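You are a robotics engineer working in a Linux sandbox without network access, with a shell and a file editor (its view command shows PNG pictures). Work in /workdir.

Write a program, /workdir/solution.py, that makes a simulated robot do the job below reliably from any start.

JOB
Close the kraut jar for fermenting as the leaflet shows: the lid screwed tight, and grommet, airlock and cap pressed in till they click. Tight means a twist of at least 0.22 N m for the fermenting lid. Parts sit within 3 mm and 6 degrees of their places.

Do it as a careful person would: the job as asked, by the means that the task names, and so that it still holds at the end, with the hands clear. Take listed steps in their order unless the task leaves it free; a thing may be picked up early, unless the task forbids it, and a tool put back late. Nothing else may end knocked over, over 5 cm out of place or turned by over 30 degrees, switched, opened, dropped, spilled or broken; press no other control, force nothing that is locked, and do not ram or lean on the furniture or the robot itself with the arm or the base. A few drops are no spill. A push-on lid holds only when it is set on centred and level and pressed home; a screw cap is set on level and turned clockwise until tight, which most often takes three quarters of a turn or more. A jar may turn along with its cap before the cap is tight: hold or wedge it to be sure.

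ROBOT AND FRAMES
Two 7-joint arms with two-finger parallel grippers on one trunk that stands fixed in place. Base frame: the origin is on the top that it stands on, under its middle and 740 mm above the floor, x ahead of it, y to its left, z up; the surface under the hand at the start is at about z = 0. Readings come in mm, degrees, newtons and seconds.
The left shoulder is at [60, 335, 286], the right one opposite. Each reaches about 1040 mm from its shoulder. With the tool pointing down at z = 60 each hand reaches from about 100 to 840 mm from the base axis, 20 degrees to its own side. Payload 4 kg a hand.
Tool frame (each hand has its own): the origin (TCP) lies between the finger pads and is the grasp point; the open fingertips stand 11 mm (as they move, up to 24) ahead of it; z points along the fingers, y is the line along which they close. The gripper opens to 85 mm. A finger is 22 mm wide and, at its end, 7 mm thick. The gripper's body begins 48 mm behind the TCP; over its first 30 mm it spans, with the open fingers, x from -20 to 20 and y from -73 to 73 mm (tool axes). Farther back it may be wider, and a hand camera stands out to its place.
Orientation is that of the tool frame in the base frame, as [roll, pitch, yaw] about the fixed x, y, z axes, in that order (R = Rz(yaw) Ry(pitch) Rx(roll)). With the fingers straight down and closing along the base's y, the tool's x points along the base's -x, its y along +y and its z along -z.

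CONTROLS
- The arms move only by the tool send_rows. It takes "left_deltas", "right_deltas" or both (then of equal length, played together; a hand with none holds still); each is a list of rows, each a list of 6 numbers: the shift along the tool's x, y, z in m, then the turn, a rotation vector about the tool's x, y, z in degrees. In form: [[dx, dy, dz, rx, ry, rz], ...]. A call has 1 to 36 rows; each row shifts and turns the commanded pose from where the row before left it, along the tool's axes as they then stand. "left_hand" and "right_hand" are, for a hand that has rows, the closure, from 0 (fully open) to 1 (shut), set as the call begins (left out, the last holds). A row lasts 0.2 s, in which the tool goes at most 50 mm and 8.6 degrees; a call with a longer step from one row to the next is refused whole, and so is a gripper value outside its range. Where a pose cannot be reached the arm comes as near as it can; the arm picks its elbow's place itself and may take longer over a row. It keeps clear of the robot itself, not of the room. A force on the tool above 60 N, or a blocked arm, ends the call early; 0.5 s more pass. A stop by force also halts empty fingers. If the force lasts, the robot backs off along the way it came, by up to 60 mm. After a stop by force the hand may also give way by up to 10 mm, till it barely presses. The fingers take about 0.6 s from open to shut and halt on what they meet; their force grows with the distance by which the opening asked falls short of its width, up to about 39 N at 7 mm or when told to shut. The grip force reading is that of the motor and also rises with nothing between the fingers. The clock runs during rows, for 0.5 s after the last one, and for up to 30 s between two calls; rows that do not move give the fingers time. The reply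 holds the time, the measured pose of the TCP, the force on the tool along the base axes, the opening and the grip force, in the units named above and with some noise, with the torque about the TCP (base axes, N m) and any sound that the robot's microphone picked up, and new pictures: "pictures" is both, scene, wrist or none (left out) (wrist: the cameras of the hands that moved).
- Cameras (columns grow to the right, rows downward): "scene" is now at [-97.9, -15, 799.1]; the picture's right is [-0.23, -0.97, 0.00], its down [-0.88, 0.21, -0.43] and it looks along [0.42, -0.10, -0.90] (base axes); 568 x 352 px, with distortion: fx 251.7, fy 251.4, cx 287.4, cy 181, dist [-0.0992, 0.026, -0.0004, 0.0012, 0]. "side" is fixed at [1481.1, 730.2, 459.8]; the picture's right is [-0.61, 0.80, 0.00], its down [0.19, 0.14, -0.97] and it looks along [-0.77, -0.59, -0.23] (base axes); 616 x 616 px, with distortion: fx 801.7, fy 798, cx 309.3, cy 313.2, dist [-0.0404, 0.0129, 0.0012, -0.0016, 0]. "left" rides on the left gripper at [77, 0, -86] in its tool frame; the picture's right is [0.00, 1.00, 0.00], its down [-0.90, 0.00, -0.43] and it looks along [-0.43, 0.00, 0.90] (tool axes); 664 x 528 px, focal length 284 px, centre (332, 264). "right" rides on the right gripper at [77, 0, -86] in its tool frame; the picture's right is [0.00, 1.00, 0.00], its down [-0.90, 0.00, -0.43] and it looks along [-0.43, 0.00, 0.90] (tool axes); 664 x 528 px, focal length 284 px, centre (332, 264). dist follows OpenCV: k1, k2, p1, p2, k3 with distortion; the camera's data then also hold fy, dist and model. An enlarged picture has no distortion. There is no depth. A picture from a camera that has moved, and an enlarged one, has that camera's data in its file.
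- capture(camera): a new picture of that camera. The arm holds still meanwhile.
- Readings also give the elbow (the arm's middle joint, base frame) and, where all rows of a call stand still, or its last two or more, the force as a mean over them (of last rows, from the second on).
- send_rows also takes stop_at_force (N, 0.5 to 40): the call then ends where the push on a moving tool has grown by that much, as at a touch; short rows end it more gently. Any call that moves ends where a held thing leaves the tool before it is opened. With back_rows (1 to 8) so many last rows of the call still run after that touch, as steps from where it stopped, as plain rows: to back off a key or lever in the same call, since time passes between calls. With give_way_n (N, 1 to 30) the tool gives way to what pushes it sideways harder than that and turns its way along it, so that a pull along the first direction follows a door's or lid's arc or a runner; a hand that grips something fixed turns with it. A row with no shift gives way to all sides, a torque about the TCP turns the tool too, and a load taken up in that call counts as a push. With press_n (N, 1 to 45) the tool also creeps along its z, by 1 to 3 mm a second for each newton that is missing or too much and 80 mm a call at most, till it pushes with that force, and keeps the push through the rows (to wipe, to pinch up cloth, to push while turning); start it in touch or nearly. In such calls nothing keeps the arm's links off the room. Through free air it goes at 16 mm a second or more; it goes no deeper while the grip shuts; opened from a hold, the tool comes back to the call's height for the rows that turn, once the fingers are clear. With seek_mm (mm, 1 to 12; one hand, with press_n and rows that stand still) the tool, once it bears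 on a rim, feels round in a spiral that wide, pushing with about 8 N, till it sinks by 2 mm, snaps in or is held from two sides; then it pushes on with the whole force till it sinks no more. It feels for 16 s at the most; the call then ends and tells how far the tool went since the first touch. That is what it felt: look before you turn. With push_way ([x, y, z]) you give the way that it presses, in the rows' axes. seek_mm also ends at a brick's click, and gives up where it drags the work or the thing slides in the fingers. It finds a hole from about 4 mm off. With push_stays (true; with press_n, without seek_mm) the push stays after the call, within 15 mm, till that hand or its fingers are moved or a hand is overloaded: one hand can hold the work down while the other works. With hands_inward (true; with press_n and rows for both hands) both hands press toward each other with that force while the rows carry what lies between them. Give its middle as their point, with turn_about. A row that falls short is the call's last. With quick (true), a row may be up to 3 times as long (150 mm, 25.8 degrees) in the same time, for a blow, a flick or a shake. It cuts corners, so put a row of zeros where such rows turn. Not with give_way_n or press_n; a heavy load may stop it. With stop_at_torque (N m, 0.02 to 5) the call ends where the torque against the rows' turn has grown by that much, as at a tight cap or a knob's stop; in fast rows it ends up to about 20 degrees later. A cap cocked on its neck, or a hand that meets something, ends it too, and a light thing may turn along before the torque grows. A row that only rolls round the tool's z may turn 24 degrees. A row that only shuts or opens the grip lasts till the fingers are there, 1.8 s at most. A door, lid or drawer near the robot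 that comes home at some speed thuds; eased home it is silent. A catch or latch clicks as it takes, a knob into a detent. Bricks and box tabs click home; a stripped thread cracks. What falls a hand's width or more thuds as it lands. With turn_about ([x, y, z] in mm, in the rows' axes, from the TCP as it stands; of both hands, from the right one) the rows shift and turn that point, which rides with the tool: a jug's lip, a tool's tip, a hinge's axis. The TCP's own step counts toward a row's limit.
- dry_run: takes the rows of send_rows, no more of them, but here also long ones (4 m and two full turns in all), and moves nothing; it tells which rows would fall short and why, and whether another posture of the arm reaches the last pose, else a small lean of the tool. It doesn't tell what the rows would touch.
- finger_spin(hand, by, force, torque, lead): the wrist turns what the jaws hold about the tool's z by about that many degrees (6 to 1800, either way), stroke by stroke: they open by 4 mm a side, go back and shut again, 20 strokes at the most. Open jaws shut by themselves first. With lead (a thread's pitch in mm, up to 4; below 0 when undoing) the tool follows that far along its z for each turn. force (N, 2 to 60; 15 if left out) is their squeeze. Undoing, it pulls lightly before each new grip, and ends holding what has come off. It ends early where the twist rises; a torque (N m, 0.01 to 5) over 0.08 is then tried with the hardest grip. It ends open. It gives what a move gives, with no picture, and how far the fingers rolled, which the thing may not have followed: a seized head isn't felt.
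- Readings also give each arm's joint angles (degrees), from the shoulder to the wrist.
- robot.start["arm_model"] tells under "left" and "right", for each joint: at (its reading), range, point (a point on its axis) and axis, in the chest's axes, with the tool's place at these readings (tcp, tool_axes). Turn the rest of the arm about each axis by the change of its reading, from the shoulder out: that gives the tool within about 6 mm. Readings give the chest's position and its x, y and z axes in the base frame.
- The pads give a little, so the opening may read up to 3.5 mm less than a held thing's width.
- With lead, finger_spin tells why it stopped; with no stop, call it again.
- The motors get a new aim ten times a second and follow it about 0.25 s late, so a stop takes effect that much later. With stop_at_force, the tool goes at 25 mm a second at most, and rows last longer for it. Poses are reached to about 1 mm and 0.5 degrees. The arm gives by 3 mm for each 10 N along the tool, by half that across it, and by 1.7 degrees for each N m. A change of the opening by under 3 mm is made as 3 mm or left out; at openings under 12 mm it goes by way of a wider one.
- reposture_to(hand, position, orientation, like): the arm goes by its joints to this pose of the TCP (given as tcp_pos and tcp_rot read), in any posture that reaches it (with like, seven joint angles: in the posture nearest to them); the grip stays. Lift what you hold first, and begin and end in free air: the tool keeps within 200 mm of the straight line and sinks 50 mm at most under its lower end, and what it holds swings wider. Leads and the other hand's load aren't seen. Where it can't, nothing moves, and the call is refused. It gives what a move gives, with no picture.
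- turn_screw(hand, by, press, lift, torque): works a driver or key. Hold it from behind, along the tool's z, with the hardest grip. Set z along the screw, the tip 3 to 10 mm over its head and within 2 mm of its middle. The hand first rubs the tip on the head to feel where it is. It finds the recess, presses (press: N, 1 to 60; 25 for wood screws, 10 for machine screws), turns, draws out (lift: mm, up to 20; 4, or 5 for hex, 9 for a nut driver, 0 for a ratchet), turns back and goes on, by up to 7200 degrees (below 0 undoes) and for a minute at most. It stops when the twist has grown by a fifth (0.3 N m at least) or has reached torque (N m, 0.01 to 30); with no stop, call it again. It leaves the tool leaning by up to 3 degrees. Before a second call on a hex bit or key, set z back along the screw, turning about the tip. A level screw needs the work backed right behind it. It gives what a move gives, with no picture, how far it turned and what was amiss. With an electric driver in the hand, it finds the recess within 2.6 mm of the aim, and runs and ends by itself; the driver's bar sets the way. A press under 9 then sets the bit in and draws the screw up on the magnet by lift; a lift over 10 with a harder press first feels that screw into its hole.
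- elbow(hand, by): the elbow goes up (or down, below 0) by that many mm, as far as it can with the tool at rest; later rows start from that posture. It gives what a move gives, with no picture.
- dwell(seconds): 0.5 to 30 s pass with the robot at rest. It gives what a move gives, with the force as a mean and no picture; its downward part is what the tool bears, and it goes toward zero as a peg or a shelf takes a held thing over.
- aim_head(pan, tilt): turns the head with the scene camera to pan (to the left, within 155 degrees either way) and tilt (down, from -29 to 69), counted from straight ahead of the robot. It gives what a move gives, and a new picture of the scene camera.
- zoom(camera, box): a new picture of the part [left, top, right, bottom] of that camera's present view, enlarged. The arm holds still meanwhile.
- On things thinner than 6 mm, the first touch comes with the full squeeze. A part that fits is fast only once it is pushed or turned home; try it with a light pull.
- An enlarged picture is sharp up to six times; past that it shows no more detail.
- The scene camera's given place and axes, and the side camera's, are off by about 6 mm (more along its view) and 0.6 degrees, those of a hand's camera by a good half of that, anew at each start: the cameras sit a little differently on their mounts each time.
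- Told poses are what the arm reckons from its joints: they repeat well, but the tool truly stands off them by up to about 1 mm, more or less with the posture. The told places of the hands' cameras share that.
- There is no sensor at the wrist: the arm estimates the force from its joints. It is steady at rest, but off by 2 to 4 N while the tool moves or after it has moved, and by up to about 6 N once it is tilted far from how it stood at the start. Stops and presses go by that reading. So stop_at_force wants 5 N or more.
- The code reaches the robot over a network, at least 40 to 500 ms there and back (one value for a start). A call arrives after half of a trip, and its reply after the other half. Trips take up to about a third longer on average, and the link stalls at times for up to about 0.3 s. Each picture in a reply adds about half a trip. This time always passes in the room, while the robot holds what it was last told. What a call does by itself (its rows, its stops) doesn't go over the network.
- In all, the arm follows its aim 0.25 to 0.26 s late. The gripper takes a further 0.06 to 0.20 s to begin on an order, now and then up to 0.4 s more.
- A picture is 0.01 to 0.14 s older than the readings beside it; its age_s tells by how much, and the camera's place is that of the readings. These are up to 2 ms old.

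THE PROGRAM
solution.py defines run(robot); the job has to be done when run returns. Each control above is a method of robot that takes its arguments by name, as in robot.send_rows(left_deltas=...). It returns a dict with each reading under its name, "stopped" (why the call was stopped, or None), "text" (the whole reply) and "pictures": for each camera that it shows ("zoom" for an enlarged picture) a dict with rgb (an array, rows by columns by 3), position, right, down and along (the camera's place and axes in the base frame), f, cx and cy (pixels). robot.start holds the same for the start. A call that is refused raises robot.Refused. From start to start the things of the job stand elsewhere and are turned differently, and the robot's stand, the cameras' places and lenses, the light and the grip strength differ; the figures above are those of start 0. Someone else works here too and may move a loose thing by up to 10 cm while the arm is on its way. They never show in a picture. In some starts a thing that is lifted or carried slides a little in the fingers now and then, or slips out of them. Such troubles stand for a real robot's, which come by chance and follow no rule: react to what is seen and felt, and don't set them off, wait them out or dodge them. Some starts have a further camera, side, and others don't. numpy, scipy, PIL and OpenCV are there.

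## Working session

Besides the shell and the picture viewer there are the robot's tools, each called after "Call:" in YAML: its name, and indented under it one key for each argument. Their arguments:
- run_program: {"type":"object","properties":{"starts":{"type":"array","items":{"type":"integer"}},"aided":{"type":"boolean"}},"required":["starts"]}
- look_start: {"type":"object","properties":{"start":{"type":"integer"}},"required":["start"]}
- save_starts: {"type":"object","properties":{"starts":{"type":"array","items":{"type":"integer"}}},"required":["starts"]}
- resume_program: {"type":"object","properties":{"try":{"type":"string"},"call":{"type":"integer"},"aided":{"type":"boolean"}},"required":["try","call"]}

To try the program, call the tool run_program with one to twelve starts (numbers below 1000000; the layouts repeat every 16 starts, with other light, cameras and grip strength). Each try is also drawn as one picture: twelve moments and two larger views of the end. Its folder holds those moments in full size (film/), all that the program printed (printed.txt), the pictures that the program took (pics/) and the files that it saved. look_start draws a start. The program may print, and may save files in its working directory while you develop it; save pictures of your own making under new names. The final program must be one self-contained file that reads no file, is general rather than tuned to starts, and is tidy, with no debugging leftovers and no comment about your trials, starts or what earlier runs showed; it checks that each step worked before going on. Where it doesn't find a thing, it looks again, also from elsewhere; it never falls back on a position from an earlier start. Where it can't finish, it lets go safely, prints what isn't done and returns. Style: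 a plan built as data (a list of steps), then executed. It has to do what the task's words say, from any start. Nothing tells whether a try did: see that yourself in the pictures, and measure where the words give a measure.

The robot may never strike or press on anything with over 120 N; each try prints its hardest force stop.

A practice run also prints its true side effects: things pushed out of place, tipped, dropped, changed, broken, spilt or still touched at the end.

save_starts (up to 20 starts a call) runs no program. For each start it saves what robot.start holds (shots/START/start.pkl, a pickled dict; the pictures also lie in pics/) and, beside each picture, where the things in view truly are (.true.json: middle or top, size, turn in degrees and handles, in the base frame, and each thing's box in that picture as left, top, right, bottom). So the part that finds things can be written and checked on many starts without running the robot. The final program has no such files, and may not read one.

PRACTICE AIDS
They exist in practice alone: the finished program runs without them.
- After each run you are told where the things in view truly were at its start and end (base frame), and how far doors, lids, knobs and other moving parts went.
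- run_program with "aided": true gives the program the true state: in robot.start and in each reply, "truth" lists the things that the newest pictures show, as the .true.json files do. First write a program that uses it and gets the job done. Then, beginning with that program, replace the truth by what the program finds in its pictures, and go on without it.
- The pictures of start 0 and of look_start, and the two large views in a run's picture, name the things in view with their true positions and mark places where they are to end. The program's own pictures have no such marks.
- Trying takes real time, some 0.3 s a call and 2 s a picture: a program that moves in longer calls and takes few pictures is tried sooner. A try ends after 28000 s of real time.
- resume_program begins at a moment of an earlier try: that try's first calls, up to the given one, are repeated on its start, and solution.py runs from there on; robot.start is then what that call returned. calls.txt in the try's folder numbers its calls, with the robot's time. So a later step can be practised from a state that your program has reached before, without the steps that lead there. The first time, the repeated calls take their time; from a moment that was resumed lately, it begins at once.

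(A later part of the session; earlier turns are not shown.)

```bash
cd /workdir && ls dev && wc -l dev/p*.py && cat dev/p8_job.py
```

```text
base.py
build.sh
cal01.pkl
calls.py
chk.py
draw.py
drift.py
e1.py
e2.py
e3.py
e4.py
e4h.py
e5.py
ed.py
gaps.py
good047
good060
good069
good074
hdr.py
log_jar0.pkl
log_parts0.pkl
mkprobe.py
mkresume.py
mont.py
p0_head.py
p1_geom.py
p2_shapes.py
p2b_parts.py
p3_view.py
p4_find.py
p5_arm.py
p6_room.py
p7_crew.py
p8_job.py
pics.py
probe_head.py
probe_spin.py
refs.py
replay.py
show.py
state_070_start186_325.txt
state_070_start191_208.txt
state_074_start198_223.txt
t1.py
t10.py
t11.py
t12.py
t13.py
t14.py
t15.py
t16.py
t17.py
t18.py
t19.py
t2.py
t3.py
t4.py
t5.py
t6.py
t7.py
t8.py
t9.py
trace.py
util.py
views.py
wide0.pkl
wide1.pkl
wide18.pkl
wide20.pkl
wide35.pkl
wide9.pkl
    18 dev/p0_head.py
    88 dev/p1_geom.py
   141 dev/p2_shapes.py
    56 dev/p2b_parts.py
   258 dev/p3_view.py
   262 dev/p4_find.py
   209 dev/p5_arm.py
   283 dev/p6_room.py
   283 dev/p7_crew.py
   444 dev/p8_job.py
     6 dev/pics.py
    19 dev/probe_head.py
    16 dev/probe_spin.py
  2083 total


# ----------------------------------------------------------------------------- the job

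@dataclass(frozen=True)
class Step:
    """One picture of the leaflet: a part goes onto another. The heights are those of the part's underside."""

    part: Thing
    onto: Thing
    mouth: float              # the top of all that is already on the jar
    rests: float              # where the part comes to rest by itself
    home: float               # where it has to end
    fasten: Callable = None   # what brings it from the one to the other
    tips_above: float = 0.0   # the fingertips stay above this, and the part drops the rest of the way
    let_go_at: float = 0.0    # so it does from this height, where the arm would jolt the jar by landing it
    press_gap: float = 0.0    # the opening with which the fingertips press on its top
    clicks: bool = False
    seek: float = 0.0         # how widely it may feel about for its hole
    play: float = 4.0         # how far off the axis it may end
    stray: float = 4.0        # farther off than this, it is taken up and put on again
    aim_off: float = 0.0      # along the tool's x, against the way that the hand errs with this part
    again: tuple = ()         # for a part under the lid: the steps to repeat if the lid has to come off


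class Job(Crew):
    """Carries out steps: each round it does whatever the state of the part calls for."""

    ROUNDS = 30
    ATTEMPTS = 4
    PITCH = 4.0                      # of the jar's thread
    DITHER = (0.0, -0.4, 0.4, -0.7)  # how far beside the axis a part is aimed, try by try, once it has stood on a rim

    def __init__(self, robot):
        super().__init__(robot)
        self.last_seen, self.misses, self.dead_ends, self.attempts, self.reopened = {}, 0, 0, 0, 0
        self.checked, self.fast, self.screwed = False, False, 0.0

    def carry_out(self, step):
        """Gives the steps that take this one's place in the plan: none, once it is done."""
        self.link.clicks, self.dead_ends, self.checked, self.fast = 0, 0, False, False
        self.attempts = self.reopened if step.again else 0
        for _ in range(self.ROUNDS):
            if step.again and LID not in self.room.stack:
                return [*step.again, step]
            try:
                if self.advance(step):
                    print(f"the {step.part.name} is in place")
                    return []
            except (Setback, self.refusal) as setback:
                print(f"{step.part.name}: {setback}")
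                self.withdraw(step)
        raise Stuck(f"the {step.part.name} does not get to its place")

    def advance(self, step):
        part, room = step.part, self.room
        if self.active.part is part:
            self.deliver(self.active, step)
        elif self.active.part is not None:
            self.set_down(self.active)
        elif part not in room.where:
            self.search(part, self.last_seen.get(part, room.where[JAR].p))
        elif part not in room.stack:
            self.take(step)
        elif not self.checked:
            if step.again:
                self.look_under_lid(part, step.home)
            else:
                self.check_seat(step)
            self.checked = True
        elif self.is_home(step):
            return True
        elif self.attempts == self.ATTEMPTS:
            raise Stuck(f"the {part.name} does not go home")
        else:
            self.attempts, self.checked = self.attempts + 1, False
            step.fasten(self, step)
        return False

    def withdraw(self, step):
        """After a setback: bring the hand back into free air, and mark where a lost part left it."""
        arm, part = self.active, step.part
        try:
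            if arm.part is None and part not in self.room.where and part not in self.last_seen:
                self.last_seen[part] = arm.pose.p
                if np.linalg.norm((arm.pose.p - self.room.where[JAR].p)[:2]) < 110:
                    self.expect_on_jar(step)
            if arm.part is None and arm.way_out is not None:
                arm.open_to(max(arm.gap, part.grip.width) + 6)
            arm.back_out()
        except (Setback, self.refusal) as setback:
            print(f"{part.name}: {setback}")

    def expect_on_jar(self, step):
        self.room.where[step.part] = Pose(vec(*self.room.where[step.onto].p[:2], step.rests))
        self.room.stack.append(step.part)
        self.checked, self.fast, self.screwed = False, False, 0.0

    # ---- taking

    @staticmethod
    def ready_to_put(part, held, allowance=0.0):
        """Whether a part that is held like this can go onto the jar."""
        return angle_between(held.z, -UP) < (92 if part is CUP else 18) + allowance

    def lowest(self, step, held):
        """How low the part's underside is carried."""
        tips = held.local([(x, 0, tip_reach(step.part.grip.width)) for x in (-11, 11)])[:, 2].min()
        return max(step.home - 3, step.tips_above - tips, step.let_go_at)

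    def way_to_jar(self, step, arm, start, held):
        lowest = self.lowest(step, held)
        goal = Pose(vec(*self.known(arm, JAR).p[:2], lowest))
        return way_to_put(self.room, arm, start, step.part, held, goal, step.mouth + 45 - lowest)

    def way_to_table(self, part, arm, start, held, tilt):
        hand_on_top = Pose(R=turn(-UP * bearing(held.R[2])))
        for drop, place in product((0, 6), free_places(self.room, arm, part)[:36:12]):
            goal = (part.shape.resting(place, tilt) @ hand_on_top).shifted(UP * drop)
            reach = way_to_put(self.room, arm, start, part, held, goal, 70)
            if reach is not None:
                return reach
        return None

    def plan_take(self, step):
        """A grasp from which the part can go straight onto the jar, or else to a better place on the table."""
        part, room = step.part, self.room
        pose = room.where[part]
        slight, steep = ((0, 20, -20, 40, -40) if part is CUP else (0, 15, -15)), (0, 15, -15, 30, -30, 45, -45, 58, -58)
        options = [(slight, 18, None), (steep, 18, part.tilts[0]), (slight, 8, None), (steep, 8, part.tilts[0])]
        for leans, slack, tilt in options + [(steep, 12, 90)] * (90 in part.tilts):
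            ways = []
            for reach in ways_to_take(room, part, pose, leans, slack):
                held = reach.tool.inverse() @ pose
                askew = 0 if tilt is None else abs(angle_between(held.z, -UP) - tilt)
                if self.ready_to_put(part, held) if tilt is None else askew < 62:
                    ways.append((reach.cost + askew, reach, held))
            for _, reach, held in sorted(ways, key=lambda way: way[0])[:8]:
                arm, start = reach.arm, reach.posture
                if room.route(arm, arm.posture, start, hand_cloud(reach.opening)) and (
                        self.way_to_jar(step, arm, start, held) if tilt is None
                        else self.way_to_table(part, arm, start, held, tilt)):
                    return reach
        self.last_seen[part], self.dead_ends = room.where.pop(part).p, self.dead_ends + 1
        raise (Setback if self.dead_ends < 3 else Stuck)(f"there is no way to take the {part.name}")

    def take(self, step):
        part, room = step.part, self.room
        planned, reach = room.where[part], self.plan_take(step)
        arm = reach.arm
        arm.open_to(reach.opening)
        self.travel(reach)
        if self.measure(arm, part) <= 0.45:
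            self.last_seen[part] = room.where.pop(part).p
            raise Setback("it is no longer where it was")
        pose = self.known(arm, part)
        change = room.where[part].carry(part.shape.middle) - planned.carry(part.shape.middle)
        if np.linalg.norm(change) > 6 or angle_between(pose.z, planned.z) > 8:
            return
        arm.way_out = pose @ planned.inverse() @ reach.hover
        arm.move(arm.way_out)
        if arm.move(pose @ planned.inverse() @ reach.tool, pace=5, stop_at_force=8):
            arm.back_out()
            self.check_neighbours(arm, part)
            raise Setback("the fingers met something on the way down")
        arm.grip(part, pose)
        del room.where[part]
        self.misses = 0
        self.last_seen.pop(part, None)
        arm.back_out()

    def check_neighbours(self, arm, part):
        place = self.room.where[part].p
        near = [thing for thing in ON_TABLE if thing in self.room.where and thing not in self.room.stack
                and np.linalg.norm(self.room.where[thing].p - place) < 190]
        for thing in [thing for thing in near if self.measure(arm, thing) <= 0.45]:
            self.search(thing, self.room.where[thing].p)

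    # ---- putting

    def on_axis(self, arm, step, height):
        """The tool pose, near the present one, that holds the part upright over its seat with its underside at a height."""
        R = turn_onto(arm.aim.R @ arm.held.z, UP) @ arm.aim.R
        seat = self.known(arm, step.onto).carry(UP * step.onto.shape.height)
        seat = seat + R[:, 0] * (step.aim_off + self.DITHER[self.misses % 4])
        return Pose(vec(*seat[:2], height) - R @ arm.held.p, R)

    def deliver(self, arm, step):
        """Carry the held part over its seat and line it up there, till it stays put in the fingers."""
        part = step.part
        ready = self.misses < 4 and self.ready_to_put(part, arm.held, 8)
        reach = ready and self.way_to_jar(step, arm, arm.posture, arm.held)
        if not reach:
            return self.set_down(arm)
        self.travel(reach)
        arm.way_out = reach.hover
        self.measure_in_hand(arm)
        from_above = step.onto is not JAR and reach.tool.z[2] < -0.8
        if step.onto is not JAR and self.ready_to_put(part, arm.held, 8):
            over = self.on_axis(arm, step, step.mouth + 25)
            arm.move(over.shifted(-60 * unit(over.R[:, 0] * [1, 1, 0])) if from_above else over)
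            self.measure(arm, step.onto)
        for _ in range(3):
            if not self.ready_to_put(part, arm.held, 8):
                return arm.back_out()
            arm.way_out, before = self.on_axis(arm, step, step.mouth + 45), arm.held
            arm.move(self.on_axis(arm, step, step.mouth + 22))
            arm.move(self.on_axis(arm, step, step.mouth + 8), pace=5, stop_at_force=8)
            self.measure_in_hand(arm, step.onto if from_above else None)
            if np.linalg.norm(arm.held.p - before.p) < 1.5 and angle_between(arm.held.z, before.z) < 2.5:
                break
        self.insert(arm, step)

    def insert(self, arm, step):
        """Lower the held part along the axis till it rests, push it on its way, and let go."""
        def stands_high(by):
            return touched and (arm.pose @ arm.held).p[2] > max(lowest, step.rests) + by

        lowest = self.lowest(step, arm.held)
        arm.move(self.on_axis(arm, step, step.mouth + 6), pace=2, stop_at_force=8)
        touched = arm.move(self.on_axis(arm, step, lowest), pace=2, stop_at_force=6)
        for _ in range(3):
            if step.clicks and (step.seek or self.misses > 1) and stands_high(2):
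                arm.press(9, splay=0)
        if step.seek and stands_high(step.mouth - step.rests - 2.5):
            arm.press(9, splay=0, seek_mm=step.seek)
        if stands_high(4):
            self.misses += 1
            raise Setback("it stands on a rim")
        arm.let_go()
        self.expect_on_jar(step)
        arm.back_out()

    def set_down(self, arm):
        """Put the held part on a free place of the table, as near to upright as the hand can turn it."""
        part, shape = arm.part, arm.part.shape
        self.measure_in_hand(arm)
        for tilt in part.tilts:
            reach = self.way_to_table(part, arm, arm.posture, arm.held, tilt)
            if reach is not None:
                break
        else:
            raise Setback(f"there is no place for the {part.name}")
        goal = reach.tool @ arm.held
        self.travel(reach)
        self.measure_in_hand(arm)
        R = turn_onto(reach.tool.R @ arm.held.z, goal.z) @ reach.tool.R
        tool = Pose(goal.p - R @ arm.held.p, R)
        arm.way_out = tool.shifted(UP * 70)
        arm.move(arm.way_out)
        if not arm.move(tool.shifted(UP * 12), pace=5, stop_at_force=8):
            arm.move(tool.shifted(-UP * 3), pace=2, stop_at_force=6)
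        arm.let_go()
        self.learn(arm, part, shape.resting(goal.carry(shape.middle), tilt, bearing(goal.z)))
        arm.back_out()

    # ---- checking and making fast

    def misfit(self, step):
        """How far a part on the jar is off the axis, how much it leans, and how far its high side is above home."""
        pose, shape = self.room.where[step.part], step.part.shape
        aside = np.linalg.norm((pose.carry(shape.middle) - self.room.where[JAR].p)[:2])
        return aside, angle_between(pose.z, UP), pose.p[2] + shape.radius * np.hypot(*pose.z[:2]) - step.home

    def check_seat(self, step):
        """Look at a part on the jar. If it is not there or not on its way home, it has to be fetched again."""
        part = step.part
        score = self.inspect(part, (step.home, step.mouth))
        aside, lean, high = self.misfit(step)
        if part is not self.room.stack[-1]:
            return
        if score < 0.45:
            self.room.stack.remove(part)
            self.last_seen[part] = self.room.where.pop(part).p
            raise Setback("it is not on the jar")
        if not self.is_home(step) and (step.fasten is None or aside > step.stray or lean > 14):
            self.room.stack.remove(part)
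            raise Setback(f"it sits {aside:.1f} mm off the middle, {lean:.0f} degrees askew and {high:.1f} mm high")

    def is_home(self, step):
        aside, lean, high = self.misfit(step)
        loose = step.rests == step.home
        held = self.link.clicks > 0 if step.clicks else self.fast or loose
        lenience = 0.3 * self.attempts
        return held and aside < step.play + lenience and lean < 4.5 and abs(high) < (7 if loose else 2.2) + lenience

    def hover_over(self, thing, tips, gap, dislike=lambda reach: abs(reach.posture[6])):
        """Bring the hand upright over a thing; gives the pose in which its tips are at a place beside its axis."""
        arm = self.active
        place = self.known(arm, thing).p * [1, 1, 0] + tips + UP * tip_reach(gap)
        cloud, solids = hand_cloud(gap), self.room.solids(arm, self.room.stack)
        reaches = [self.room.reach(arm, Pose(place, hand_axes(yaw)), Pose(place + UP * 45, hand_axes(yaw)), cloud, solids)
                   for yaw in YAWS]
        reach = min(filter(None, reaches), default=None,
                    key=lambda r: r.cost + 0.1 * np.abs(r.posture - arm.posture).sum() + dislike(r))
        if reach is None:
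            raise Setback(f"the {arm.side} hand does not get over the jar")
        self.travel(reach)
        arm.way_out = reach.hover
        return reach.tool

    def centre(self, step):
        """Shut the fingers over the jar's axis on the top of the stem, which draws the plate and its load there."""
        arm, room = self.active, self.room
        off = (room.where[PLATE].p - room.where[JAR].p) * [1, 1, 0]
        tool = self.hover_over(JAR, UP * (step.home + 35.5), 12, lambda reach: 300 * abs(unit(off) @ reach.tool.R[:, 0]))
        opening = 17 + 2 * np.linalg.norm(off)
        arm.open_to(opening)
        if arm.move(tool, pace=5, stop_at_force=8):
            raise Setback("the fingers met something on the way down")
        arm.open_to(10)
        arm.open_to(opening)
        for thing in {PLATE, WEIGHT} & set(room.stack):
            room.where[thing] = room.where[thing].shifted(-off)
        arm.back_out()

    def press_home(self, step):
        """Press on the part's top with the fingertips, harder step by step; on a leaning ring, on its high side."""
        arm, part = self.active, step.part
        top, axis = step.home + part.shape.height, self.room.where[part].z
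        lopsided = part.grip.beside > 0 and angle_between(axis, UP) > 2.2
        gap, aside = (0.0, -part.grip.beside * unit(axis * [1, 1, 0])) if lopsided else (step.press_gap, 0.0)
        tool = self.hover_over(part, aside + UP * top, gap)
        arm.open_to(gap)
        if not arm.move(tool.shifted(UP * (step.rests - step.home + 8)), pace=5, stop_at_force=8):
            arm.move(tool.shifted(-UP * 2), pace=2, stop_at_force=8)
        high = np.inf
        for force in range(9, 46, 4 if step.clicks else 9):
            arm.press(force)
            was_down, high = high < 1, arm.pose.p[2] - tip_reach(arm.gap) - top
            if self.link.clicks > 0 if step.clicks else was_down:
                break
        self.room.where[part].p[2], self.fast = step.home + max(high, 0), high < 2.5 and not lopsided
        for lighter in (0.6 * force, 6):
            arm.press(lighter)
        arm.back_out()

    def straddle_knob(self, arm):
        """Lower the open fingers round the knob of the lid; gives the lid's pose in the tool frame."""
        grip, lid = LID.grip, self.known(arm, LID)
        tool = self.hover_over(LID, UP * (self.room.where[LID].p[2] + grip.level - grip.bite + 1), grip.width)
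        arm.open_to(grip.width + 14)
        if arm.move(tool, pace=5, stop_at_force=8):
            raise Setback("the fingers met something on the way down")
        return tool.inverse() @ lid

    def screw_tight(self, step):
        """Turn the lid clockwise till the twist is well over what is asked.
        If it binds short of the thread's end, it is turned harder, which draws the seal down."""
        arm = self.active
        self.straddle_knob(arm)
        self.spin(arm, 90, 0.45)
        for torque in (0.45, 0.6, 0.6, 0.6, 0.75, 0.75):
            self.fast = "rose to the torque" in self.spin(arm, 720, torque)
            if not self.fast or self.screwed > step.rests - step.home - 1:
                break
        if self.fast:
            self.room.where[LID].p[2] = step.home
        arm.way_out = arm.aim.shifted(UP * 50)
        arm.open_to(LID.grip.width + 14)
        arm.back_out()

    def unscrew(self, step):
        """Take the lid off again, to get at a part that has slid aside under it.
        At the top of the thread the lid comes away by itself, or it stops there and yields to a light pull."""
        arm = self.active
        print(f"the {step.part.name} is {self.misfit(step)[0]:.1f} mm off the middle, so the lid comes off again")
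        held = self.straddle_knob(arm)
        self.spin(arm, -180, 1.0)
        for torque in (0.25, 0.5, 1.0):
            ending = self.spin(arm, -720, torque)
            if "come off" in ending or ("rose to the torque" in ending and self.screwed < 1):
                break
        else:
            raise Stuck("the lid does not come off")
        self.room.stack.remove(LID)
        self.last_seen[LID], self.reopened = self.room.where.pop(LID).p, self.reopened + 1
        arm.way_out = arm.aim.shifted(UP * 50)
        arm.grip(LID, arm.pose @ held)
        if arm.move(arm.aim.shifted(UP * 10), pace=2, stop_at_force=8):
            arm.let_go()
            raise Stuck("the lid does not come off")
        arm.back_out()

    def spin(self, arm, by, torque):
        """Turn the lid, and tell why the turning ended. The hand first follows its fingers onto
        the knob's middle, as each grip from beside it would jolt the jar and shift the plate inside."""
        arm.open_to(0)
        across = arm.aim.R[:, 1]
        arm.move(arm.aim.shifted(across * (across @ (arm.pose.p - arm.aim.p))))
        reply = self.link.call("finger_spin", hand=arm.side, by=by, force=30, torque=torque,
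                               lead=float(np.copysign(self.PITCH, by)))
        arm.aim = arm.pose
        self.screwed += self.PITCH * reply["fingers rolled"] / 360
        return str(reply["stopped"])

    def clear_hands(self):
        """Put down what is still held, and take both arms away from the work."""
        for arm in sorted(self.arms, key=lambda arm: arm is not self.active):
            for _ in range(2):
                if arm.part is not None:
                    self.try_to(self.set_down, arm)
                self.try_to(self.park, arm)

    def try_to(self, action, arm):
        try:
            action(arm)
        except (Setback, self.refusal) as setback:
            print(setback)


SEAT_PLATE = Step(PLATE, JAR, mouth=135, rests=85, home=85, fasten=Job.centre, play=1.2, stray=12)
ADD_WEIGHT = Step(WEIGHT, PLATE, mouth=135, rests=89, home=89, tips_above=131, play=14)
SHUT_NECK = (
    Step(SEAL, JAR, mouth=135, rests=132.5, home=126, fasten=Job.press_home, press_gap=67),
    SEAT_PLATE,  # the plate lies loose, so it is looked at after each step that may jolt it
    Step(LID, SEAL, mouth=138, rests=128, home=122, fasten=Job.screw_tight, let_go_at=131),
)
CHECK_PLATE = replace(SEAT_PLATE, fasten=Job.unscrew, play=2.3, again=SHUT_NECK)
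CHECK_WEIGHT = replace(ADD_WEIGHT, fasten=Job.unscrew, play=2.5, again=(*SHUT_NECK, CHECK_PLATE))
PLAN = [
    SEAT_PLATE,
    ADD_WEIGHT,
    SEAT_PLATE,
    *SHUT_NECK,
    CHECK_PLATE,
    CHECK_WEIGHT,
    Step(GROMMET, LID, mouth=160, rests=151, home=150, fasten=Job.press_home, tips_above=160.5, clicks=True, seek=4),
    Step(CUP, GROMMET, mouth=170, rests=151.5, home=150, fasten=Job.press_home, press_gap=25, clicks=True, seek=4),
    Step(BELL, CUP, mouth=220, rests=185, home=185, tips_above=222, aim_off=-0.5),
    Step(CAP, CUP, mouth=220, rests=211.5, home=210.5, fasten=Job.press_home, clicks=True, aim_off=-0.6),
]


def run(robot):
    job, left = Job(robot), list(PLAN)
    try:
        job.get_ready()
        while left:
            left[:1] = job.carry_out(left[0])
    except Exception as trouble:  # whatever ends the job, the hands still have to come clear
        print(f"giving up: {trouble}")
    job.clear_hands()
    print("not done: " + ", ".join(dict.fromkeys(step.part.name for step in left)) if left else "the jar is closed")
```

```bash
cd /workdir && cat /tmp/b4.py; cat dev/build.sh; cat dev/mkresume.py
```

```text
def probe(job,robot):
    job.screwed=5.9
    left=PLAN[6:8]
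    try:
        while left: left[:1]=job.carry_out(left[0])
        for k in range(2):
            job.unscrew(CHECK_PLATE); left=[*SHUT_NECK,CHECK_PLATE,CHECK_WEIGHT]
            while left: left[:1]=job.carry_out(left[0])
    except Stuck as e: print(e)
    job.clear_hands()
#!/bin/sh
# usage: build.sh [dev]
cd /workdir/dev
cat p0_head.py p1_geom.py p2_shapes.py p2b_parts.py p3_view.py p4_find.py p5_arm.py p6_room.py p7_crew.py p8_job.py > /workdir/solution.py
[ "$1" = dev ] && cat trace.py >> /workdir/solution.py
python -m py_compile /workdir/solution.py && wc -l /workdir/solution.py
"""mkresume.py RUN CALL BODYFILE : solution.py (dev build) that starts with the Job's state as it was at that call of RUN, then runs BODYFILE's probe(job, robot)"""
import sys,pickle,glob,cv2,numpy as np,os,subprocess
run_dir=glob.glob('/workdir/runs/%s*'%sys.argv[1])[0]; LAST=int(sys.argv[2]); body=open(sys.argv[3]).read()
cache='/workdir/dev/state_%s_%d.txt'%(run_dir.split('/')[-1],LAST)
if not os.path.exists(cache):
    exec(open(run_dir+'/solution.py').read())
    LOG=pickle.load(open(run_dir+'/rec.pkl','rb'))
    FILES=[f for f in sorted(glob.glob(run_dir+'/pics/*.png'),key=lambda f:int(f.split('/')[-1].split('_')[0])) if '/000_' not in f]
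    def unpack(r,first=False):
        return dict(r,pictures={k:dict(p,rgb=cv2.imread(run_dir+'/pics/000_%s.png'%k if first else FILES.pop(0))[...,::-1].copy()) for k,p in r['pictures'].items()})
    class End(BaseException): pass
    class Quiet:
        class Refused(Exception): pass
        def __init__(s): s.start=unpack(LOG[0][2],True); s.i=0
        def __getattr__(s,name):
            def f(**k):
                s.i+=1
                if s.i>LAST: raise End
                n,_,r=LOG[s.i]
                if n!=name: raise SystemExit('DIVERGED %d'%s.i)
                if isinstance(r,str): raise s.Refused(r)
                return unpack(r)
            return f
    JOBS=[]; _i=Job.__init__
    def init(s,r): _i(s,r); JOBS.append(s)
    Job.__init__=init; _R[0]=_Rec(Quiet()); print=lambda *a,**k:None
    try: _run(_R[0])
    except End: pass
    j=JOBS[0]; P=lambda p:None if p is None else (p.p.tolist(),p.R.tolist())
    st=dict(model=LOG[0][2]['arm_model'],where={t.name:P(p) for t,p in j.room.where.items()},stack=[t.name for t in j.room.stack],marks=[list(map(float,m)) for m in j.room.marks],
        active=j.active.side,arms={a.side:dict(error=a.mount.error.tolist(),rgb=a.mount.table_rgb.tolist(),offset=j.offsets[a].tolist()) for a in j.arms})
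    open(cache,'w').write(repr(st))
subprocess.run(['sh','/workdir/dev/build.sh','dev'])
open('/workdir/solution.py','a').write('''
STATE=%s
def _run(robot):
    robot.start=dict(robot.start,arm_model=STATE['model'])
    job=Job(robot); T={t.name:t for t in ON_TABLE+(JAR,LEAFLET)}; room=job.room
    room.where={T[n]:Pose(np.array(p),np.array(R)) for n,(p,R) in STATE['where'].items()}; room.stack=[T[n] for n in STATE['stack']]; room.marks=[np.array(m) for m in STATE['marks']]
    for a in job.arms:
        s=STATE['arms'][a.side]; a.mount.error=np.array(s['error']); a.mount.table_rgb=np.array(s['rgb']); job.offsets[a]=np.array(s['offset']); a.look()
        if a.side==STATE['active']: job.active=a
    probe(job,robot)
'''%open(cache).read()+body)
```

```bash
cd /workdir && cat dev/p5_arm.py; ls runs | tail -5; cat runs/077*/printed.txt | tail -30
```

```text
# ----------------------------------------------------------------------------- the arms

class Setback(Exception):
    """Something did not work out, and the step has to be taken up again."""


class Stuck(Exception):
    """The job cannot be finished."""


class Chain:
    """The joints of one arm: where its links stand at given angles, and which angles reach a pose."""

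    def __init__(self, model, chest):
        self.at, self.limits = np.array(model["at"]), np.array(model["range"])
        self.points = chest.carry(model["point"])
        self.axes = np.array([chest.R @ unit(np.array(axis)) for axis in model["axis"]])
        self.tool = chest @ Pose(model["tcp"], np.array(model["tool_axes"]).T)
        points, axes, tools = self.place(np.zeros((1, 7)))
        self.signs = np.sign([axes[0, joint, 1 if joint % 2 else 2] for joint in range(7)])
        self.upright_tool = tools[0].R
        self.shoulder = vec(*points[0, 0, :2], points[0, 1, 2])
        self.upper, self.fore, self.hand = np.diff(np.r_[points[0, 1::2, 2], tools[0].p[2]])

    def place(self, postures):
        """For each posture: a point and the axis of every joint, and the tool's pose."""
        R, shift = np.tile(np.eye(3), (len(postures), 1, 1)), np.zeros((len(postures), 3))
        points, axes = [], []
        for point, axis, change in zip(self.points, self.axes, (np.asarray(postures) - self.at).T):
            points.append(R @ point + shift)
            axes.append(R @ axis)
            R = R @ Rotation.from_rotvec(np.outer(change, axis), degrees=True).as_matrix()
            shift = points[-1] - R @ point
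        return np.stack(points, 1), np.stack(axes, 1), [Pose(*frame) @ self.tool for frame in zip(shift, R)]

    def margin(self, posture):
        return float(np.minimum(posture - self.limits[:, 0], self.limits[:, 1] - posture).min())

    def solve(self, tool, swivel=0.0, like=np.zeros(7)):
        """Elbow-up angles for a tool pose, or None; swivel turns the upper arm out of the wrist's direction."""
        wrist = tool.p - tool.z * self.hand - self.shoulder
        first = wrap(bearing(wrist) + swivel)
        out = wrist @ heading(first)
        cosine = (wrist @ wrist + self.upper ** 2 - self.fore ** 2) / (2 * self.upper * np.hypot(out, wrist[2]))
        if abs(cosine) > 1:
            return None
        return self.complete(first, bearing((wrist[2], out)) - np.degrees(np.arccos(cosine)), tool, like)

    def complete(self, first, second, tool, like):
        """The angles for a tool pose with the upper arm's bearing and lean given, or None beyond the joints' ranges."""
        R = turn(UP * first) @ turn((0, second, 0))
        fore = R.T @ (tool.p - tool.z * self.hand - self.shoulder) - UP * self.upper
        third, fourth = bearing(fore), angle_between(UP, fore)
        rest = (R @ turn(UP * third) @ turn((0, fourth, 0))).T @ tool.R @ self.upright_tool.T
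        fifth, sixth, seventh = bearing(rest[:, 2]), angle_between(UP, rest[:, 2]), bearing(rest[2] * [-1, 1, 0])
        postures = [wrap(vec(first, second, third, fourth, fifth + flip, sixth * side, seventh + flip)) * self.signs
                    for flip, side in ((0, 1), (180, -1))]
        return min((q for q in postures if self.margin(q) > 4), key=lambda q: np.abs(q - like).sum(), default=None)

    def swivel(self, posture):
        wrist = self.place([posture])[0][0, 5] - self.shoulder
        return wrap(posture[0] * self.signs[0] - bearing(wrist))


class Link:
    """The robot with its newest readings. clicks counts the fits heard to snap home, less those heard to pop out."""

    def __init__(self, robot):
        self.robot, self.readings, self.clicks = robot, dict(robot.start), 0

    def call(self, control, **arguments):
        reply = getattr(self.robot, control)(**arguments)
        self.readings.update(reply)
        heard = str(reply.get("heard", ""))
        self.clicks += heard.count("snap") - heard.count("pop")
        return reply


class Arm:
    """One arm with its gripper and camera. aim is the pose last commanded, way_out the pose in free air that it
    went in from, and held the pose of the part in its fingers, in the tool frame."""

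    STILL = [0.0] * 6
    GIVE = 0.6    # mm by which the aim lies deeper than the tool for each newton that it presses
    SPLAY = 0.25  # the share of a downward push that the yielding joints turn outward

    def __init__(self, link, side):
        self.link, self.side, self.mount = link, side, Mount()
        chest = Pose(link.readings["chest position"], np.array(link.readings["chest axes"]).T)
        self.chain = Chain(link.readings["arm_model"][side], chest)
        self.aim, self.way_out, self.part, self.held, self.last_view = self.pose, None, None, None, None

    def reading(self, name):
        return np.array(self.link.readings[f"{self.side}_{name}"], float)

    @property
    def pose(self):
        return Pose(self.reading("tcp_pos"), Rotation.from_euler("xyz", self.reading("tcp_rot"), degrees=True).as_matrix())

    @property
    def posture(self):
        return self.reading("joint angles")

    @property
    def gap(self):
        return float(self.reading("finger_gap"))

    def still_holds(self):
        width = self.part.grip.width
        return self.reading("grip_force") > 2 and 0.4 * width < self.gap < width + 15

    def outcome(self, reply):
        """Why a call ended early, if it did. A lost part is a setback."""
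        stopped = reply["stopped"]
        if stopped:
            self.aim = self.pose
        if self.part is not None and not self.still_holds():
            part, self.part = self.part, None
            raise Setback(f"the {part.name} left the fingers")
        return stopped

    def send(self, rows, **options):
        return self.outcome(self.link.call("send_rows", **{f"{self.side}_deltas": rows}, **options))

    def rows_to(self, target, pace):
        step = self.aim.step_to(target)
        count = int(max(1, np.ceil(np.linalg.norm(step[:3]) / pace), np.ceil(np.linalg.norm(step[3:]) / 6)))
        frames = [self.aim.nudged(step * row / count).R for row in range(count)]
        return [np.r_[R.T @ step[:3] / 1000 / count, R.T @ step[3:] / count].tolist() for R in frames]

    def move(self, target, pace=30.0, stop_at_force=None):
        """Go straight to a pose. With stop_at_force, tell whether a touch ended the way."""
        options = {"stop_at_force": stop_at_force} if stop_at_force else {}
        for _ in range(8):
            rows, rest = self.rows_to(target, pace), self.aim.step_to(target)
            self.aim = self.aim.nudged(rest * min(1, 36 / len(rows)))
            stopped = self.send(rows[:36], **options)
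            if stopped and stop_at_force and "as was asked" in stopped:
                return True
            if stopped and "left the tool" not in stopped:
                raise Setback(f"the {self.side} arm was {stopped}")
            if not stopped and len(rows) <= 36:
                if stop_at_force or np.linalg.norm(self.pose.p - target.p) < 2.5:
                    return False
                self.aim = self.pose
        raise Setback(f"the {self.side} arm does not get on")

    def swing(self, posture, tool=None):
        """Go straight in the joints to a posture in free air, and tell whether the robot allowed it.
        Short hops keep it from taking ways of its own."""
        for stride in (35 if self.part else 60, 12):
            change = np.abs(posture - self.posture) * np.r_[np.ones(6), 0.7 if self.part else 0.2]
            hops = np.linspace(self.posture, posture, 2 + int(change.max() / stride))[1:]
            tools = self.chain.place(hops)[2]
            try:
                for hop, pose in zip(hops, tools[:-1] + [tool or tools[-1]]):
                    reply = self.link.call("reposture_to", hand=self.side, position=pose.p.tolist(),
                                           orientation=roll_pitch_yaw(pose.R), like=hop.tolist())
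                    self.aim = pose
                    stopped = self.outcome(reply)
                    if stopped and "left the tool" not in stopped:
                        raise Setback(f"the {self.side} arm was {stopped}")
                return True
            except self.link.robot.Refused:
                continue
        return False

    def open_to(self, gap):
        self.send([self.STILL], **{f"{self.side}_hand": float(np.clip(1 - gap / 85, 0, 1))})

    def grip(self, part, pose):
        """Shut the fingers on a part that rests at a pose; they draw it to their middle."""
        grip = part.grip
        self.open_to(0)
        if not grip.width - grip.squashes - 4.5 < self.gap < grip.width + 3:
            raise Setback(f"the fingers shut to {self.gap:.0f} mm and not on the {part.name}")
        held = self.pose.inverse() @ pose
        aside = held.carry(UP * grip.level)[1]
        self.part, self.held = part, held.shifted(vec(0, np.sign(aside) * grip.beside - aside, 0))

    def let_go(self):
        part, self.part = self.part, None
        self.open_to(max(self.gap, part.grip.width) + 10)

    def back_out(self):
        if self.way_out is not None:
            way_out, self.way_out = self.way_out, None
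            self.move(way_out)

    def press(self, force, splay=SPLAY, **options):
        """Push down with a force, which stays on until the next move. Aiming inward keeps side loads off the work."""
        way = unit(splay * unit((self.chain.shoulder - self.pose.p) * [1, 1, 0]) - UP)
        self.send([self.STILL] * 5, press_n=force, push_way=(way @ self.aim.R).tolist(), **options)
        self.aim = Pose(self.pose.p + way * self.GIVE * force, self.aim.R)

    def look(self):
        picture = self.link.call("capture", camera=self.side)["pictures"][self.side]
        self.last_view = View(picture, self.mount, self.pose, self.gap)
        return self.last_view

    def look_closely(self, point, radius):
        """An enlarged picture of what lies within a radius of a point."""
        wide, camera = self.last_view, self.pose @ self.last_view.tool.inverse() @ self.last_view.camera
        half = np.minimum(max(45, radius * wide.f / camera.local(point)[2]) / wide.size[1], 0.5) * wide.size
        middle = np.clip(wide.project(point, camera), half, wide.size - half)
        box = np.r_[middle - half, middle + half].round().astype(int).tolist()
        return View(self.link.call("zoom", camera=self.side, box=box)["pictures"]["zoom"], self.mount, self.pose, self.gap)
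074_start208
074_start209
075_start198
076_start198
077_start198
start [438.1 -10.1 175.6] rot 74.4 F [0.6 1.  0.1] T 0.13 gap 46.5 | jar 438,-10,68 y-178 t0 lid 438,-10,147 y143 t0
up None None [438.1 -10.1 175.6] rot 74.4 F [ 0.9  1.3 -2.8] T 0.13 gap 46.5 | jar 438,-10,68 y-178 t0 lid 438,-10,147 y143 t0
up None None [438.1  -9.9 178.2] rot 74.4 F [0.5 0.7 0.1] T 0.15 gap 46.5 | jar 438,-10,68 y-178 t0 lid 438,-10,150 y143 t0
up None None [437.9 -10.2 180.1] rot 74.4 F [-0.8  0.2 -0.2] T 0.0 gap 46.5 | jar 438,-10,68 y-178 t0 lid 438,-10,152 y143 t0
up None None [437.9 -10.1 181.7] rot 74.4 F [-0.7 -0.1 -0.1] T -0.11 gap 46.5 | jar 438,-10,68 y-178 t0 lid 438,-10,153 y143 t0
up None None [438.  -10.1 182.4] rot 74.4 F [-0.4 -0.3 -0.2] T 0.05 gap 46.5 | jar 438,-10,68 y-178 t0 lid 438,-10,154 y143 t0
```

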